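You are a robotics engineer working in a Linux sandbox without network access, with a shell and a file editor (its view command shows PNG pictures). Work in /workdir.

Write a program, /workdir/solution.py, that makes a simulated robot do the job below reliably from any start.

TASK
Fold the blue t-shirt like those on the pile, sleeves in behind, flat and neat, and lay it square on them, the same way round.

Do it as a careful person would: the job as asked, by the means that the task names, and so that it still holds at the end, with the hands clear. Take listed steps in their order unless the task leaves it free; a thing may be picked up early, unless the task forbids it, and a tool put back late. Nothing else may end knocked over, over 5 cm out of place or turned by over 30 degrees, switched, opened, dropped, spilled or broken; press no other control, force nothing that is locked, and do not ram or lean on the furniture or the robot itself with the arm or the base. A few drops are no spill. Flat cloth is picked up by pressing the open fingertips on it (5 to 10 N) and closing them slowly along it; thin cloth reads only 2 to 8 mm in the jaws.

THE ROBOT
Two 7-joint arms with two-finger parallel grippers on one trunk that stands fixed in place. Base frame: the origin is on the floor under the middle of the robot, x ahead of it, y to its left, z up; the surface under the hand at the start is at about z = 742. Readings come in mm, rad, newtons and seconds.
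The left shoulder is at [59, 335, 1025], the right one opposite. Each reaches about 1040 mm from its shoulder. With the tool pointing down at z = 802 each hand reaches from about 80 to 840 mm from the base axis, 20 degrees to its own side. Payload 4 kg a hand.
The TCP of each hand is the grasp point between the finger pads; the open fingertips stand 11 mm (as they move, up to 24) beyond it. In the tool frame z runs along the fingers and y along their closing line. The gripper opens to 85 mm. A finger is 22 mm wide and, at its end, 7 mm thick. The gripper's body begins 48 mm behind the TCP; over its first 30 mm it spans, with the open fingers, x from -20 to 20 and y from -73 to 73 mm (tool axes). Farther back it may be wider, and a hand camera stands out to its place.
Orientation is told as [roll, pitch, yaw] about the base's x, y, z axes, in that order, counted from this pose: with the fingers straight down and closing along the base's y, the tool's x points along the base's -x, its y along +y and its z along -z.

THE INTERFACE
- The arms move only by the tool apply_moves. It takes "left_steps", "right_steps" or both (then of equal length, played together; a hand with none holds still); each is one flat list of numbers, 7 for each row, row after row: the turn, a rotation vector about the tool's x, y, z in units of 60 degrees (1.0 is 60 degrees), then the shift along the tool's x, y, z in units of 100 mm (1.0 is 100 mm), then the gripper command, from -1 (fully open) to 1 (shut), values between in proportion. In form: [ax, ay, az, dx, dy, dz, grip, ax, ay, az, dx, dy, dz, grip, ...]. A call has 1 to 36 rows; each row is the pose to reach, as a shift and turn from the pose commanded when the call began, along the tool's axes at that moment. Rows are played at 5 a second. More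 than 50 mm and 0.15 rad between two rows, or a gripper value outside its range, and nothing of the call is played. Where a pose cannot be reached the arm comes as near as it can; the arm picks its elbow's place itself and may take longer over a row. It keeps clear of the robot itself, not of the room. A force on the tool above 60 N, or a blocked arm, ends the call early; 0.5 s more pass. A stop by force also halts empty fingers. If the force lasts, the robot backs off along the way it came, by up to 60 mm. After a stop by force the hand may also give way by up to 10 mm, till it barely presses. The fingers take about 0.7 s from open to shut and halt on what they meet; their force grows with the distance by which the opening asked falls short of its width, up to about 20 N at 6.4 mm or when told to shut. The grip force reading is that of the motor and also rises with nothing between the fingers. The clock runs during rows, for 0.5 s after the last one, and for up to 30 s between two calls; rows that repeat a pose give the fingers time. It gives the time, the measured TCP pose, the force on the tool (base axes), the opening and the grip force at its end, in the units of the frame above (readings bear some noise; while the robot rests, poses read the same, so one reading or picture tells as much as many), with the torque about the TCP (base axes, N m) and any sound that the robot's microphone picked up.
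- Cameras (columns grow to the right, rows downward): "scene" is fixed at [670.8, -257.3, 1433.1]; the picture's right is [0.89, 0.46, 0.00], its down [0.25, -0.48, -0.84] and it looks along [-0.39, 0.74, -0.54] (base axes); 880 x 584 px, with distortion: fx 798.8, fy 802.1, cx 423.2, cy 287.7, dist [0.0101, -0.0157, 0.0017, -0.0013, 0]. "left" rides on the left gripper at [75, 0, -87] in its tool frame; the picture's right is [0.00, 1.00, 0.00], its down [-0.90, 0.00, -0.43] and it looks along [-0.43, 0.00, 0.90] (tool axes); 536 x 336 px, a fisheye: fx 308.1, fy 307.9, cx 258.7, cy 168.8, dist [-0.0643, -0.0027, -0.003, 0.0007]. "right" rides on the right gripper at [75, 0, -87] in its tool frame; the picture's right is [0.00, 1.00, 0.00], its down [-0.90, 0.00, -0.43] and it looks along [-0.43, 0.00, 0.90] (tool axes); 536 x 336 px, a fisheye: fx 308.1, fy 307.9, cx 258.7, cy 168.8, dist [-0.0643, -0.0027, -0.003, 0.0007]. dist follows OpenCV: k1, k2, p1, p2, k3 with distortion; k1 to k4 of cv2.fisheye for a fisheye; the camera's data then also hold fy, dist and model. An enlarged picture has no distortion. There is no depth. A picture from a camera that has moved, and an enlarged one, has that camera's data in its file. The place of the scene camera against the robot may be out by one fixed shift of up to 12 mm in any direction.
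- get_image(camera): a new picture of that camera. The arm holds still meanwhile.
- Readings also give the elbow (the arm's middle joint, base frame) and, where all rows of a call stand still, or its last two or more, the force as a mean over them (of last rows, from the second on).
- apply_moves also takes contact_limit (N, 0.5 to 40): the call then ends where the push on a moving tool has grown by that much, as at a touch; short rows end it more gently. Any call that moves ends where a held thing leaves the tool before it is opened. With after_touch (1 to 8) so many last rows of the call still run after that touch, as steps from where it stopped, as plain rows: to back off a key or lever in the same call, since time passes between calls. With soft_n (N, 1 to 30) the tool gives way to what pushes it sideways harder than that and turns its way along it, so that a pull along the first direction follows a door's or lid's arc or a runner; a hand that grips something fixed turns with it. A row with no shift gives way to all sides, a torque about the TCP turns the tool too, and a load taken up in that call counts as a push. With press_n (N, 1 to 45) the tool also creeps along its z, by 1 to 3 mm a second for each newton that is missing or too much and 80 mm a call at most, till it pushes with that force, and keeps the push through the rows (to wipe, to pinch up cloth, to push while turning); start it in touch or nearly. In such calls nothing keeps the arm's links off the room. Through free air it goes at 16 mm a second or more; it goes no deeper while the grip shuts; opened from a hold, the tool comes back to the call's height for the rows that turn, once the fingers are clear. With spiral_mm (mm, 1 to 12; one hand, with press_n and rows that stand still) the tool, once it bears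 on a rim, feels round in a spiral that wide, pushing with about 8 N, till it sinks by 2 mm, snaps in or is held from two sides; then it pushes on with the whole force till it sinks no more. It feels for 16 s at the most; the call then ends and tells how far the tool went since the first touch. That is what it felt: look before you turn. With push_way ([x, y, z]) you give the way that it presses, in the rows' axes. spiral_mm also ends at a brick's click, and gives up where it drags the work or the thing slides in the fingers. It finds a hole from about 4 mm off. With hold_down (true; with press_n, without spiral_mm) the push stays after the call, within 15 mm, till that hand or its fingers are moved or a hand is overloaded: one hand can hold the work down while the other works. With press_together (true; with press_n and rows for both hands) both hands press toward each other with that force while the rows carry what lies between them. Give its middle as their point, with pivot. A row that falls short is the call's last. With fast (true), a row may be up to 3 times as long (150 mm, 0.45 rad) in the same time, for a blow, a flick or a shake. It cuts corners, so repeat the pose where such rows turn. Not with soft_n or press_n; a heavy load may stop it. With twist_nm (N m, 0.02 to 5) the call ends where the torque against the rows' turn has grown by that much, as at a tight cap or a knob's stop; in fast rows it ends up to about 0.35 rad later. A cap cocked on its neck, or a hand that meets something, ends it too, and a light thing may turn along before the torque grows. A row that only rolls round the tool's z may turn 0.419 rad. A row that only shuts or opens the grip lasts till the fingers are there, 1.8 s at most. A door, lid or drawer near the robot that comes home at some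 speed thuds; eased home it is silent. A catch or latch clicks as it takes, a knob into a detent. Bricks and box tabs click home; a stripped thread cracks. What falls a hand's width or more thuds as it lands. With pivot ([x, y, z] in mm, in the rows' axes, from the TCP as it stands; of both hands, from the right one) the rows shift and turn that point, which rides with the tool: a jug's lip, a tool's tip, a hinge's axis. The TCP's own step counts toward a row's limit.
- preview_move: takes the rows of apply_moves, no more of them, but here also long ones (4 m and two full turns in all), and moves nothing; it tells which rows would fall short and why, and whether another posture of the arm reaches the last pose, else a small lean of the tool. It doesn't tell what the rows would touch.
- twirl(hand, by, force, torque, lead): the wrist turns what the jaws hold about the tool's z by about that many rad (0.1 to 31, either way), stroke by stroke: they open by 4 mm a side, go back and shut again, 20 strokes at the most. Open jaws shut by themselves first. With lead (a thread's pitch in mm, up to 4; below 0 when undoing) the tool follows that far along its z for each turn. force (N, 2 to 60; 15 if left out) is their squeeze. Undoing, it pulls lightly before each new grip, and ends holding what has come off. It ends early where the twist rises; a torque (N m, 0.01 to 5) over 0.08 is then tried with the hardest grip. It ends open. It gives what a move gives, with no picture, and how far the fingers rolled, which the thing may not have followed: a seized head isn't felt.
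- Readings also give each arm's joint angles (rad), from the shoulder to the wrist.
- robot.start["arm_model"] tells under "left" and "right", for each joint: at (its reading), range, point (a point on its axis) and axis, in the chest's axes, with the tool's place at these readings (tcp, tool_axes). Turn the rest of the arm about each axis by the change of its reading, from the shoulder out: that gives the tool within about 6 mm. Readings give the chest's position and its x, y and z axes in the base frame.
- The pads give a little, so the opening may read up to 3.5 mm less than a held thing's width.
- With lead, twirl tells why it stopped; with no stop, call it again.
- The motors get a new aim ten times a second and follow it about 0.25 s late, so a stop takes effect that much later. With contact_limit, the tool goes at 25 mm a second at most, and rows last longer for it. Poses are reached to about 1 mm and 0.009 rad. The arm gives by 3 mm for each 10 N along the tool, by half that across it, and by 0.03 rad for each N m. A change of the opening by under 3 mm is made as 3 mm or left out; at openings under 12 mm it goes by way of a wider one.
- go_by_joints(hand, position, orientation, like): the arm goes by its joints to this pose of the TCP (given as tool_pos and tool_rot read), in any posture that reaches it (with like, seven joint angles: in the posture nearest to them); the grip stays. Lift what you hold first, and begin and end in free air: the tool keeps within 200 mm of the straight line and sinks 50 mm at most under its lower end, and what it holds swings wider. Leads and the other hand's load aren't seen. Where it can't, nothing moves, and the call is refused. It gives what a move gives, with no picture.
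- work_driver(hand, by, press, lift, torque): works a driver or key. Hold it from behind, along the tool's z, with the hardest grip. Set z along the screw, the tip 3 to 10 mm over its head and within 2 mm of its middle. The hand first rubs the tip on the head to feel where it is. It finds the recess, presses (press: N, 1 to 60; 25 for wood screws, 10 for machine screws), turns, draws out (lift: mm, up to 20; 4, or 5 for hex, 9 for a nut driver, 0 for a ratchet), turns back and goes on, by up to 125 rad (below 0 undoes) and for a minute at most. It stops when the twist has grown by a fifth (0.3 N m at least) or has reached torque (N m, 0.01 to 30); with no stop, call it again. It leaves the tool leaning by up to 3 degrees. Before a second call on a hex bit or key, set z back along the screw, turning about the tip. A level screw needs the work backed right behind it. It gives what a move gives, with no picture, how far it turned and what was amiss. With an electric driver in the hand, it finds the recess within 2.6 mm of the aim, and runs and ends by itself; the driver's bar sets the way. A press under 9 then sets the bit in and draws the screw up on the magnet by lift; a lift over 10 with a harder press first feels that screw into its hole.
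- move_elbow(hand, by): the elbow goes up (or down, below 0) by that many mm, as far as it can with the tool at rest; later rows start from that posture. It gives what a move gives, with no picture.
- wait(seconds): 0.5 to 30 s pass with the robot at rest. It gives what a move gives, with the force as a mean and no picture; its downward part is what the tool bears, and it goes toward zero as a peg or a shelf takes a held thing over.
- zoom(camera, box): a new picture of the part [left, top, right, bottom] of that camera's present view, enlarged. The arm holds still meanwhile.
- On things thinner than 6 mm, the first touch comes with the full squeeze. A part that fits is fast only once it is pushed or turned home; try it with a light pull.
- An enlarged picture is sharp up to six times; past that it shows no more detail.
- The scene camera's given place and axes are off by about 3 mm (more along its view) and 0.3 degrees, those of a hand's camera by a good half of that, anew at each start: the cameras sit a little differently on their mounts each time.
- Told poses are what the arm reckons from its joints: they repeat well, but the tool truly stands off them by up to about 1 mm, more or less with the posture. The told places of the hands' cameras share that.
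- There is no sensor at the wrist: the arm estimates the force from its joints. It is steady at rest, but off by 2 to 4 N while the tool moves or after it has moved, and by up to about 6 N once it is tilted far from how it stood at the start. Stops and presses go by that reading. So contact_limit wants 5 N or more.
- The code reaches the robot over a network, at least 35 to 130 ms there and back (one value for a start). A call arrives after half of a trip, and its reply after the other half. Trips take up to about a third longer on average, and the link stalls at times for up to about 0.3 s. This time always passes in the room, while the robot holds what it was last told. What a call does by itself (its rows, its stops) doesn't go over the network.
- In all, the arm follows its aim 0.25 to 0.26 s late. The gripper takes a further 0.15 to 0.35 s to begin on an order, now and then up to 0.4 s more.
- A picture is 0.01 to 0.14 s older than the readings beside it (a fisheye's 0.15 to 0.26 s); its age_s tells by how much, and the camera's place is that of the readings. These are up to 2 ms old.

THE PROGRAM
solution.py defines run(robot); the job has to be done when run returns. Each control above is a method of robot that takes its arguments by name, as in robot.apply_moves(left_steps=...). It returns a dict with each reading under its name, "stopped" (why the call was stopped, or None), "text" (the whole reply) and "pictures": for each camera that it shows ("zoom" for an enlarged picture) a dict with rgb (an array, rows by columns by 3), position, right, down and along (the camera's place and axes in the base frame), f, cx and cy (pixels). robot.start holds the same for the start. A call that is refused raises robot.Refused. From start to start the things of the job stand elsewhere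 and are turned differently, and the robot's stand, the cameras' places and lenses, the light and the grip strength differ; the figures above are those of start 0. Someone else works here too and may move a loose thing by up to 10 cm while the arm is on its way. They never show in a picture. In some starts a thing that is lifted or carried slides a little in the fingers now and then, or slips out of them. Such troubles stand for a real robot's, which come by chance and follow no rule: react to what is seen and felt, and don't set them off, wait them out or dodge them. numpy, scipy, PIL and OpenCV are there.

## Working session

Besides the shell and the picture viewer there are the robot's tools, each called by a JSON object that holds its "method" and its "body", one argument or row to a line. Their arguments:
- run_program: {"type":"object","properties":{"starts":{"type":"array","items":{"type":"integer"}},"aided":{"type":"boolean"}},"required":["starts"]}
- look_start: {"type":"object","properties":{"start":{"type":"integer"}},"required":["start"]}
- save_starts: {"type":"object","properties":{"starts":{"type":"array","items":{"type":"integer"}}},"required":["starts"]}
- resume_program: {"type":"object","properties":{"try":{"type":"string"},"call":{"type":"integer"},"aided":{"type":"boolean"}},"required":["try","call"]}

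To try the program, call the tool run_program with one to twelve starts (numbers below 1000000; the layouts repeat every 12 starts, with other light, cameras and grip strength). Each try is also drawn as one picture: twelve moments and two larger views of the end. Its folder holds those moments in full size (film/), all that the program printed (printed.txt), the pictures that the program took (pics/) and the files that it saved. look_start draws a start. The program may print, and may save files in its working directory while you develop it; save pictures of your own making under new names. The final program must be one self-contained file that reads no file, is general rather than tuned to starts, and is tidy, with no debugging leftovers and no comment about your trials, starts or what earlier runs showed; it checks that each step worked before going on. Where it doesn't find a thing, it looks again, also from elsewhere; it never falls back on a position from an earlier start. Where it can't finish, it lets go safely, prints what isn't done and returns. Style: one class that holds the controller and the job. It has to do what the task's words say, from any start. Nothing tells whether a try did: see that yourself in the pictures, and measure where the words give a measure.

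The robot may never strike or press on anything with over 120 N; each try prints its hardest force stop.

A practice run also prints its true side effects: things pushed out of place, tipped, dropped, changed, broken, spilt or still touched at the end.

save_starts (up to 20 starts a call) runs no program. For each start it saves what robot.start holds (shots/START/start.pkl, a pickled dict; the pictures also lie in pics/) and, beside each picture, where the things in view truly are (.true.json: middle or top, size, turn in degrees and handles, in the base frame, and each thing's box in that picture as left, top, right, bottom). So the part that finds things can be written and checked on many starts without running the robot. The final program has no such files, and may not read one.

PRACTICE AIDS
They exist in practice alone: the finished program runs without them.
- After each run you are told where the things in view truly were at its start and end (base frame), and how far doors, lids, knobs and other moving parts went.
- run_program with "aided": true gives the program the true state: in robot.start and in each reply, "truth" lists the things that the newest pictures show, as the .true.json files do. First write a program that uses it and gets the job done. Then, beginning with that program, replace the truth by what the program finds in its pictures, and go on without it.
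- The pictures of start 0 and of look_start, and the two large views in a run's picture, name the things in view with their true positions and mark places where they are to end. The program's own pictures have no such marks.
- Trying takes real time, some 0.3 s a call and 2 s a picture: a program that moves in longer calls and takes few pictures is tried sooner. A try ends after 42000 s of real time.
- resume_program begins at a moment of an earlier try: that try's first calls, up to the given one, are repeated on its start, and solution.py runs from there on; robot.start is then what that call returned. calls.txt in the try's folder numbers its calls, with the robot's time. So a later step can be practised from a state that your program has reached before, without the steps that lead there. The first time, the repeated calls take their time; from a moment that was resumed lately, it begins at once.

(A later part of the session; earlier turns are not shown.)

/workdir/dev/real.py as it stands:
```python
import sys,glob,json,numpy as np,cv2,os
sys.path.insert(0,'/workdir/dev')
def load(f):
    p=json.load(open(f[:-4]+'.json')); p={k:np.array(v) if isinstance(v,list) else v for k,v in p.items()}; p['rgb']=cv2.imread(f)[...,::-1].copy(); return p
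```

View /workdir/v/s.png

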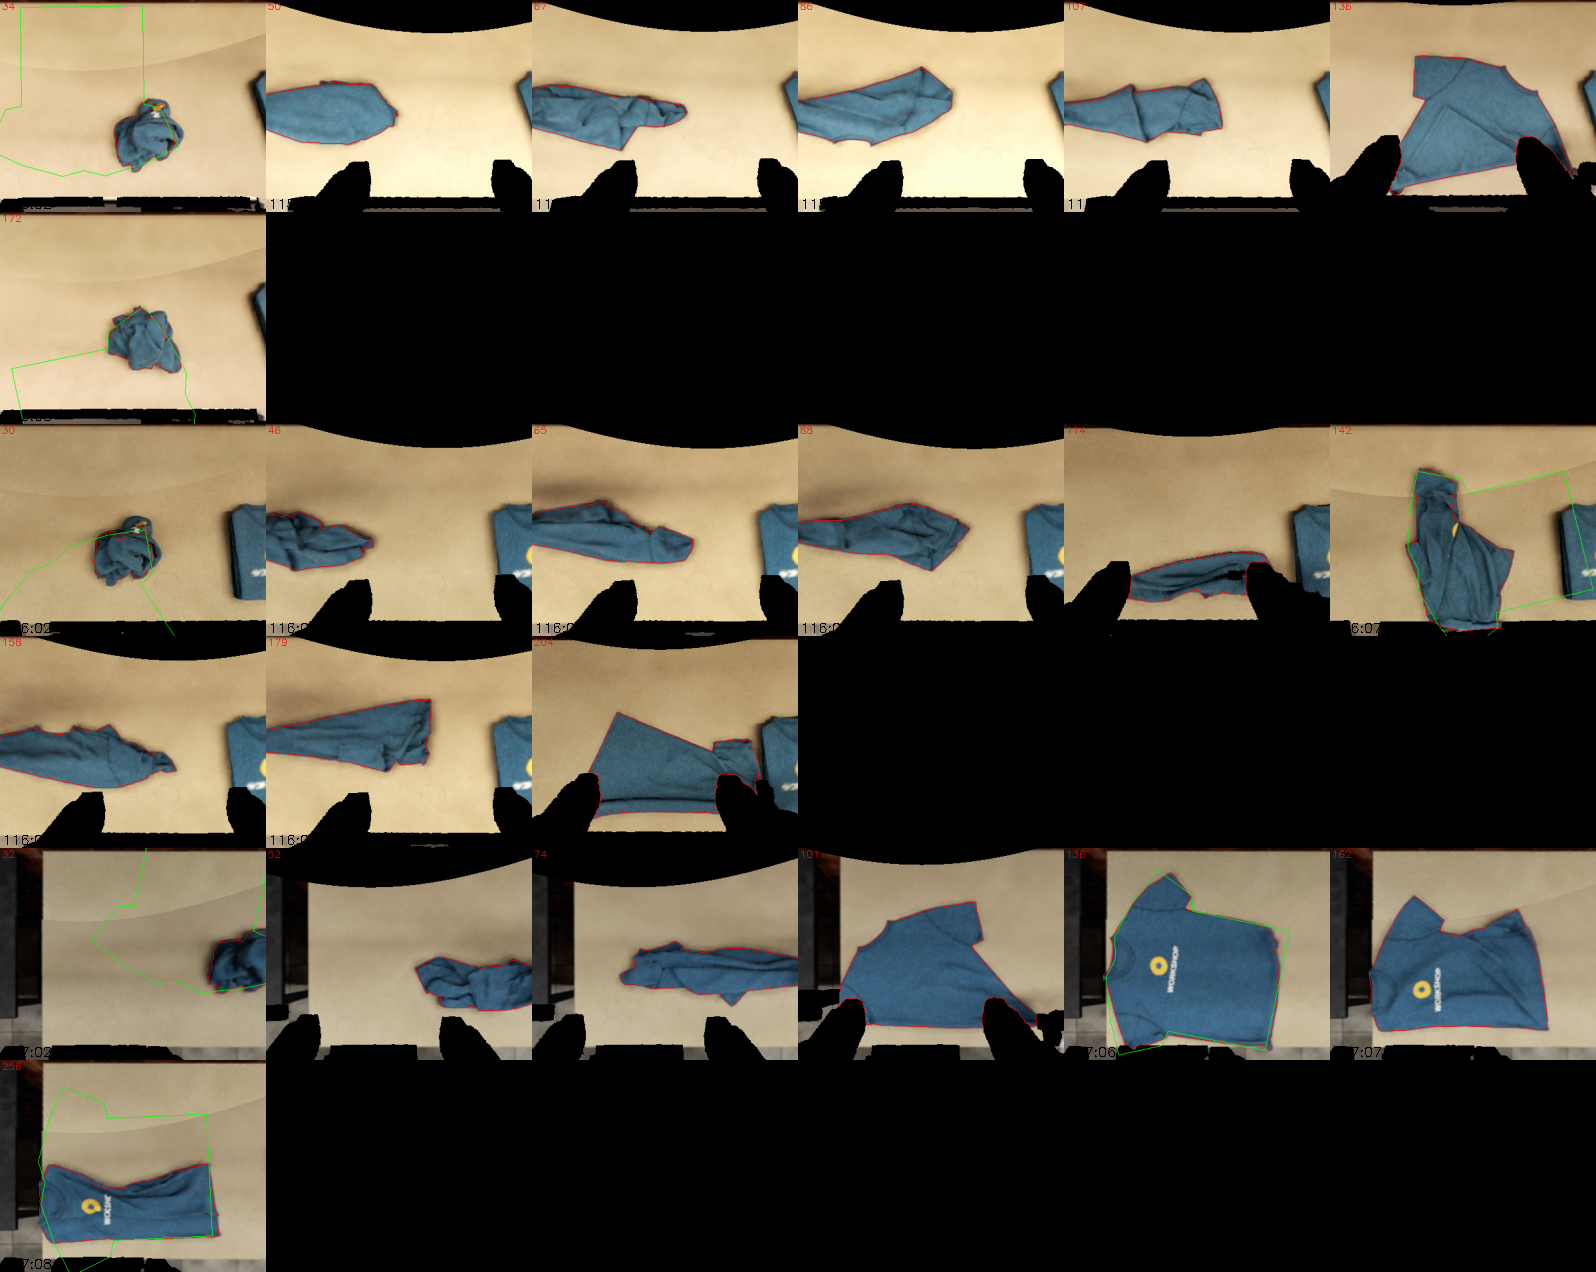

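View /workdir/runs/010_start110/film.png

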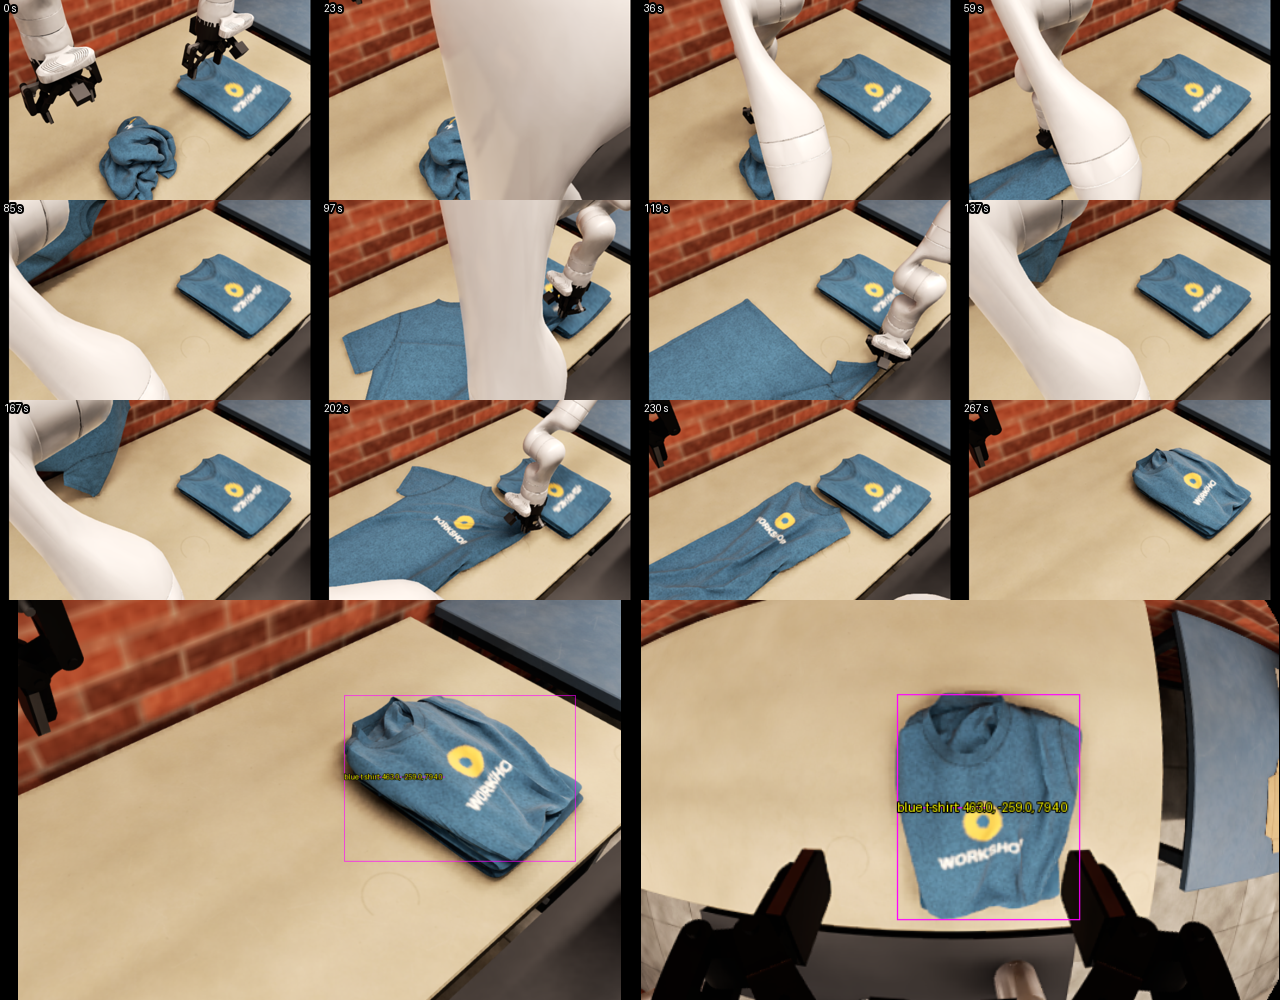

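```bash
cd /workdir; ls runs/010_start110/film runs/010_start110/pics | tr '\n' ' '; cat > /tmp/a.py <<'E'
import sys; sys.path.insert(0,'/workdir/dev')
from real import *
R='/workdir/runs/'
a=[cv2.resize(cv2.imread(R+f),(533,427),interpolation=cv2.INTER_CUBIC) for f in ('010_start110/top_08.png','010_start110/top_09.png','010_start110/top_10.png','010_start117/top_06.png','010_start117/top_07.png','010_start117/top_08.png')]
fs=sorted(glob.glob(R+'010_start110/pics/*.png'))[-2:]+sorted(glob.glob(R+'010_start117/pics/*.png'))[-4:-3]
b=[cv2.resize(cv2.imread(f),(533,334)) for f in fs]
cv2.imwrite('/workdir/v/a.png',np.vstack([np.hstack(a[:3]),np.hstack(a[3:]),np.hstack(b)]))
E
python3 /tmp/a.py; grep -A60 "> tuck_near" runs/010_start110/log.txt | grep " mv" | cut -c1-200| sed 's/^\[[0-9]* /[/'; grep -B3 -A3 CUT runs/010_start11[57]/log.txt | cut -c1-260 | head -60
```

```text
runs/010_start110/film: 00_0s.png 01_23s.png 02_36s.png 03_59s.png 04_85s.png 05_97s.png 06_119s.png 07_137s.png 08_167s.png 09_202s.png 10_230s.png 11_267s.png  runs/010_start110/pics: 000_left.json 000_left.png 000_right.json 000_right.png 000_scene.json 000_scene.png 007_left.json 007_left.png 008_right.json 008_right.png 011_right.json 011_right.png 015_right.json 015_right.png 018_left.json 018_left.png 019_right.json 019_right.png 023_left.json 023_left.png 024_right.json 024_right.png 032_right.json 032_right.png 041_right.json 041_right.png 056_left.json 056_left.png 069_left.json 069_left.png 070_right.json 070_right.png 084_left.json 084_left.png 085_right.json 085_right.png 100_left.json 100_left.png 101_right.json 101_right.png 111_left.json 111_left.png 112_right.json 112_right.png 121_right.json 121_right.png 124_left.json 124_left.png 125_right.json 125_right.png 137_right.json 137_right.png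 140_right.json 140_right.png [t=184.8]   mv l[249, 547, 741, 93, 0, 0, 32] F0,4 w32.3 r[329, -46, 741, 95, 0, 0, 32] F-3,7 w32.7  
[t=191.0]   mv l[249, 547, 751, 93, 0, 0, 0] F0,-1 w4.6 r[329, -46, 751, 95, 0, 0, 0] F-0,-0 w2.3  
[t=195.4]   mv l[790, 549, 1282, 86, 0, 0, 0] F-1,-3 w4.2 r[790, -51, 1282, 88, 0, 0, 0] F-1,0 w2.3  
[t=196.9]   mv l[790, 553, 1282, 86, 0, 0, 0] F0,-3 w4.2 r[790, -56, 1282, 88, 0, 0, 0] F1,-0 w2.3  
[t=202.3]   mv l[355, 563, 752, 86, 0, 0, 0] F0,1 w2.3 r[355, -46, 752, 88, 0, 0, 0] F-1,2 w2.3  
[t=206.5]   mv l[325, 438, 1290, 0, 14, 0, 85] F-0,-1 w85.1 r[520, 58, 1290, 0, 27, 0, 85] F-0,-0 w85.1  
[t=211.3]   mv l[644, 568, 741, 88, 0, 0, 32] F-1,4 w31.9 r[632, -48, 741, 88, 0, 0, 32] F-2,6 w31.9  
[t=217.6]   mv l[644, 568, 751, 88, 0, 0, 0] F0,-0 w2.3 r[632, -48, 751, 88, 0, 0, 0] F1,-1 w4.2  
[t=221.8]   mv l[636, 570, 756, 88, 0, 0, 0] F-1,0 w2.3 r[624, -50, 756, 88, 0, 0, 0] F0,0 w4.2  
[t=226.6]   mv l[325, 438, 1290, 0, 14, 0, 85] F-0,-1 w85.1 r[520, 58, 1290, 0, 27, 0, 85] F-0,1 w85.1  
[t=228.7]   mv r[470, -246, 1310, 0, 19, 0, 85] F-2,0 w85.1  
[t=232.3]   mv l[325, 438, 1290, 0, 14, 0, 85] F-0,-2 w85.1 r[520, 58, 1290, 0, 27, 0, 85] F0,0 w85.1  
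[t=236.5]   mv l[569, 268, 745, 0, -3, 0, 36] F-2,1 w36.5 r[432, 269, 748, 0, 23, 0, 36] F-2,3 w36.5  
[t=237.2]   mv l[569, 268, 742, 0, -3, 0, 36] F-1,3 w36.5 r[432, 269, 747, 0, 23, 0, 36] F-3,4 w36.9  
[t=238.0]   mv l[569, 268, 741, 0, -3, 0, 36] F-1,5 w36.5  
[t=245.0]   mv l[569, 268, 751, 0, -3, 0, 0] F-2,-0 w5.7 r[432, 269, 757, 0, 23, 0, 0] F-0,0 w2.3  
[t=251.5]   mv l[622, -162, 1164, 95, 1, -15, 0] F0,-1 w3.4 r[635, -301, 1164, 95, -1, 15, 0] F-0,0 w2.3  
[t=255.1]   mv l[254, -197, 793, 95, 1, -15, 0] F-1,2 w3.4 r[268, -336, 793, 95, -1, 15, 0] F-0,0 w2.3  
[t=260.7]   mv l[325, 438, 1290, 0, 14, 0, 85] F-0,-1 w85.1 r[520, 58, 1290, 0, 27, 0, 85] F-2,-0 w85.1  
[t=263.1]   mv r[470, -311, 1310, 0, 19, 0, 85] F0,-0 w85.1  
[t=266.0]   mv r[470, -191, 1310, 0, 19, 0, 85] F-2,-0 w85.1  
runs/010_start115/log.txt-[4032 t=153.1]   mv l[790, 394, 1462, 37, 0, 0, 0] F1,-7 w4.0 r[790, -308, 1462, 100, 0, 0, 0] F0,2 w3.6  
runs/010_start115/log.txt-[4056 t=153.9]   mv l[790, 405, 1462, 37, 0, 0, 0] F-2,-6 w4.0 r[790, -319, 1462, 100, 0, 0, 0] F2,2 w3.6  
runs/010_start115/log.txt-[4080 t=154.7]   mv l[790, 416, 1462, 37, 0, 0, 0] F-2,-6 w4.0 r[790, -330, 1462, 100, 0, 0, 0] F3,0 w3.6  
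runs/010_start115/log.txt:[4123 t=155.9]   mv l[789, 429, 1460, 37, 66, 9, 0] F3,-7 w4.0 r[789, -341, 1462, 100, 67, -1, 0] F-2,-0 w0.0 ('CUT', 'stopped in row 1 (right hand): the held thing left the tool; the commanded pose is now the measured one', []) 
runs/010_start115/log.txt-[4123 t=155.9] TROUBLE in hang a move with the shirt in hand was cut short
runs/010_start115/log.txt-[4123 t=155.9] TROUBLE in shake_out a move with the shirt in hand was cut short
runs/010_start115/log.txt-[4188 t=158.1]   mv l[789, 429, 1460, 37, 66, 9, 0] F2,-8 w4.0 r[789, -341, 1462, 100, 67, -1, 85] F0,0 w85.1  
--
runs/010_start117/log.txt-[4180 t=176.5]   mv l[626, 320, 756, -89, 0, 0, 0] F-0,-1 w2.4 r[635, -265, 756, 90, 0, 0, 0] F-1,4 w2.4  
runs/010_start117/log.txt-[4251 t=181.0]   mv l[425, 197, 1290, 0, 14, 0, 85] F-0,-1 w85.2 r[520, -182, 1290, 0, 35, 0, 85] F-1,-0 w85.2  
runs/010_start117/log.txt-[4251 t=181.0] > lay_on_pile
runs/010_start117/log.txt:[4260 t=184.3]   mv r[552, -504, 1303, 0, 27, 0, 85] F-2,2 w85.2 ('CUT', None, ['row 5 (row 5: joint 1 at its end (1 is at the shoulder); short by 52.0 mm and 0.0 rad)']) 
runs/010_start117/log.txt-[4265 t=185.4]   truth {'centre': [492, 60, 754], 'own_corners': [[476, -300, 744], [584, -273, 744], [521, 254, 743], [540, 221, 743]], 'neck': [493, 353, 744]}
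runs/010_start117/log.txt-[4271 t=188.0]   mv l[425, 190, 1290, 0, 14, 0, 85] F-1,0 w85.2 r[520, -190, 1290, 0, 35, 0, 85] F-1,3 w85.2  
runs/010_start117/log.txt-[4276 t=189.1]   truth {'centre': [492, 60, 754], 'own_corners': [[476, -300, 744], [584, -273, 744], [521, 254, 743], [540, 221, 743]], 'neck': [493, 353, 744]}
runs/010_start117/log.txt-[4277 t=189.1] pile [552, -705] -0.01 [351, 272] 776.0
runs/010_start117/log.txt:[4285 t=192.4]   mv r[547, -509, 1301, 0, 27, 0, 85] F-1,2 w85.2 ('CUT', None, ['row 5 (row 5: joint 1 at its end (1 is at the shoulder); short by 56.0 mm and 0.035 rad)']) 
runs/010_start117/log.txt-[4290 t=193.5]   truth {'centre': [492, 60, 754], 'own_corners': [[476, -300, 744], [584, -273, 744], [521, 254, 743], [540, 221, 743]], 'neck': [493, 353, 744]}
runs/010_start117/log.txt:[4293 t=194.4]   mv r[548, -512, 1302, 0, 27, 0, 85] F-0,2 w85.2 ('CUT', None, ['row 1 (row 1: joint 1 at its end (1 is at the shoulder); short by 51.0 mm and 0.017 rad)']) 
runs/010_start117/log.txt-[4299 t=195.5]   truth {'centre': [492, 60, 754], 'own_corners': [[476, -300, 744], [584, -273, 744], [521, 254, 743], [540, 221, 743]], 'neck': [493, 353, 744]}
runs/010_start117/log.txt-[4299 t=195.5] pile [552, -704] 0.0 [351, 272] 776.0
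runs/010_start117/log.txt-[4299 t=195.5] TROUBLE in measure_pile the pile is not in view
runs/010_start117/log.txt:[4306 t=198.0]   mv l[440, 257, 1288, 0, 16, 0, 85] F-1,-0 w85.2 r[548, -514, 1301, 0, 27, 0, 85] F0,2 w85.2 ('CUT', None, ['row 1 (row 1: joint 1 at its end (1 is at the shoulder); short by 15.0 mm and 0.035 rad)']) 
runs/010_start117/log.txt-[4313 t=199.1]   truth {'centre': [492, 60, 754], 'own_corners': [[476, -300, 744], [584, -273, 744], [521, 254, 743], [540, 221, 743]], 'neck': [493, 353, 744]}
runs/010_start117/log.txt-[4315 t=199.1] pile [554, -699] -0.01 [351, 272] 785.0
runs/010_start117/log.txt:[4319 t=200.5]   mv r[548, -514, 1301, 0, 27, 0, 85] F0,2 w85.2 ('CUT', None, ['row 1 (row 1: joint 1 at its end (1 is at the shoulder); short by 68.0 mm and 0.017 rad)']) 
runs/010_start117/log.txt-[4323 t=201.6]   truth {'centre': [492, 60, 754], 'own_corners': [[476, -300, 744], [584, -273, 744], [521, 254, 743], [540, 221, 743]], 'neck': [493, 353, 744]}
runs/010_start117/log.txt:[4325 t=202.5]   mv r[548, -514, 1301, 0, 27, 0, 85] F0,2 w85.2 ('CUT', None, ['row 1 (row 1: joint 1 at its end (1 is at the shoulder); short by 49.0 mm and 0.017 rad)']) 
runs/010_start117/log.txt-[4329 t=203.5]   truth {'centre': [492, 60, 754], 'own_corners': [[476, -300, 744], [584, -273, 744], [521, 254, 743], [540, 221, 743]], 'neck': [493, 353, 744]}
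runs/010_start117/log.txt-[4329 t=203.5] pile [554, -702] -0.0 [351, 272] 785.0
runs/010_start117/log.txt-[4330 t=203.5] TROUBLE in measure_pile the pile is not in view
runs/010_start117/log.txt-[4341 t=207.1]   mv l[520, 200, 1290, 0, 35, 0, 85] F-4,0 w85.2 r[425, -200, 1290, 0, 14, 0, 85] F-2,1 w85.2  
runs/010_start117/log.txt-[4345 t=208.2]   truth {'centre': [492, 60, 754], 'own_corners': [[476, -300, 744], [584, -273, 744], [521, 254, 743], [540, 221, 743]], 'neck': [493, 353, 744]}
runs/010_start117/log.txt-[4347 t=208.2] pile [553, -691] -0.7 [351, 272] 792.0
runs/010_start117/log.txt:[4355 t=211.2]   mv r[504, -514, 1300, 0, 21, -1, 85] F1,1 w85.2 ('CUT', None, ['row 5 (row 5: joint 1, 6 at its end (1 is at the shoulder); short by 51.0 mm and 0.035 rad)']) 
runs/010_start117/log.txt-[4360 t=212.3]   truth {'centre': [492, 60, 754], 'own_corners': [[476, -300, 744], [584, -273, 744], [521, 254, 743], [540, 221, 743]], 'neck': [493, 353, 744]}
runs/010_start117/log.txt:[4363 t=213.2]   mv r[506, -516, 1299, 0, 21, -1, 85] F-0,2 w85.2 ('CUT', None, ['row 1 (row 1: joint 1, 6 at its end (1 is at the shoulder); short by 54.0 mm and 0.052 rad)']) 
runs/010_start117/log.txt-[4368 t=214.3]   truth {'centre': [492, 60, 754], 'own_corners': [[476, -300, 744], [584, -273, 744], [521, 254, 743], [540, 221, 743]], 'neck': [493, 353, 744]}
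runs/010_start117/log.txt-[4368 t=214.3] pile [554, -699] -0.77 [351, 272] 792.0
runs/010_start117/log.txt-[4369 t=214.3] pile [551, -699] 0.18 [334, 262] 798.0
runs/010_start117/log.txt-[4369 t=214.3] pile [551, -699] 0.18 [334, 262] 798.0
runs/010_start117/log.txt-[4369 t=214.3] > push_pile [450, -495] 0.0
runs/010_start117/log.txt:[4374 t=216.1]   mv r[507, -529, 1284, -3, 21, -2, 85] F-0,1 w85.2 ('CUT', None, ['row 1 (row 1: joint 1, 6 at its end (1 is at the shoulder); short by 42.0 mm and 0.14 rad)']) 
runs/010_start117/log.txt:[4384 t=218.6]   mv r[508, -528, 781, -3, 20, -3, 85] F0,5 w85.5 ('CUT', "stopped in row 7 (right hand): the force on the tool changed by as much as was asked; the commanded pose now lies on the row's line, as far along as the tool go
runs/010_start117/log.txt-[4390 t=219.7]   mv r[508, -528, 948, -3, 20, -3, 85] F-2,0 w85.2  
runs/010_start117/log.txt:[4395 t=220.9]   mv r[533, -602, 1095, -2, 21, -1, 85] F-2,1 w85.2 ('CUT', None, ['row 3 (row 3: joint 1 at its end (1 is at the shoulder); short by 42.0 mm and 0.0 rad)']) 
runs/010_start117/log.txt-[4400 t=222.0]   truth {'centre': [492, 60, 754], 'own_corners': [[476, -300, 744], [584, -273, 744], [521, 254, 743], [540, 221, 743]], 'neck': [493, 353, 744]}
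runs/010_start117/log.txt-[4400 t=222.0] pile [565, -669] 6.56 [334, 262] 798.0
runs/010_start117/log.txt:[4403 t=223.0]   mv r[533, -601, 1095, -2, 21, -1, 85] F-1,2 w85.2 ('CUT', None, ['row 1 (row 1: joint 1 at its end (1 is at the shoulder); short by 35.0 mm and 0.192 rad)']) 
runs/010_start117/log.txt:[4412 t=225.0]   mv r[536, -602, 781, -2, 21, -1, 85] F-1,8 w86.1 ('CUT', 'stopped in row 5 (right hand): the force on the tool passed its limit at 60 N (the readings are from after the stop); the commanded pose is now the measured on
runs/010_start117/log.txt:[4418 t=226.1]   mv r[537, -602, 941, -2, 21, -1, 85] F-1,2 w85.2 ('CUT', 'stopped in row 2 (right hand): the held thing left the tool; the commanded pose is now the measured one', []) 
runs/010_start117/log.txt:[4421 t=227.2]   mv r[545, -610, 995, -1, 21, -1, 85] F-1,3 w85.2 ('CUT', None, ['row 1 (row 1: joint 1 at its end (1 is at the shoulder); short by 21.0 mm and 0.0 rad)']) 
runs/010_start117/log.txt-[4427 t=228.2]   truth {'centre': [492, 60, 754], 'own_corners': [[476, -300, 744], [584, -273, 744], [521, 254, 743], [540, 221, 743]], 'neck': [493, 353, 744]}
runs/010_start117/log.txt-[4427 t=228.2] pile [565, -672] 7.05 [334, 262] 798.0
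runs/010_start117/log.txt:[4429 t=229.2]   mv r[546, -611, 995, -2, 21, -1, 85] F0,3 w85.2 ('CUT', None, ['row 1 (row 1: joint 1 at its end (1 is at the shoulder); short by 29.0 mm and 0.192 rad)']) 
runs/010_start117/log.txt:[4436 t=231.4]   mv r[546, -609, 879, -2, 21, -1, 85] F-2,2 w85.2 ('CUT', None, ['row 2 (row 2: joint 1 at its end (1 is at the shoulder); short by 47.0 mm and 0.0 rad)']) 
runs/010_start117/log.txt-[4440 t=233.0]   mv r[546, -609, 948, -2, 21, -1, 85] F-1,0 w85.2  
runs/010_start117/log.txt:[4442 t=233.8]   mv r[550, -613, 977, -2, 21, -1, 85] F-3,2 w85.2 ('CUT', None, ['row 1 (row 1: joint 1 at its end (1 is at the shoulder); short by 43.0 mm and 0.017 rad)']) 
runs/010_start117/log.txt-[4450 t=234.9]   truth {'centre': [492, 60, 754], 'own_corners': [[476, -300, 744], [584, -273, 744], [521, 254, 743], [540, 221, 743]], 'neck': [493, 353, 744]}
runs/010_start117/log.txt-[4450 t=234.9] pile [565, -672] 7.21 [334, 262] 798.0
```

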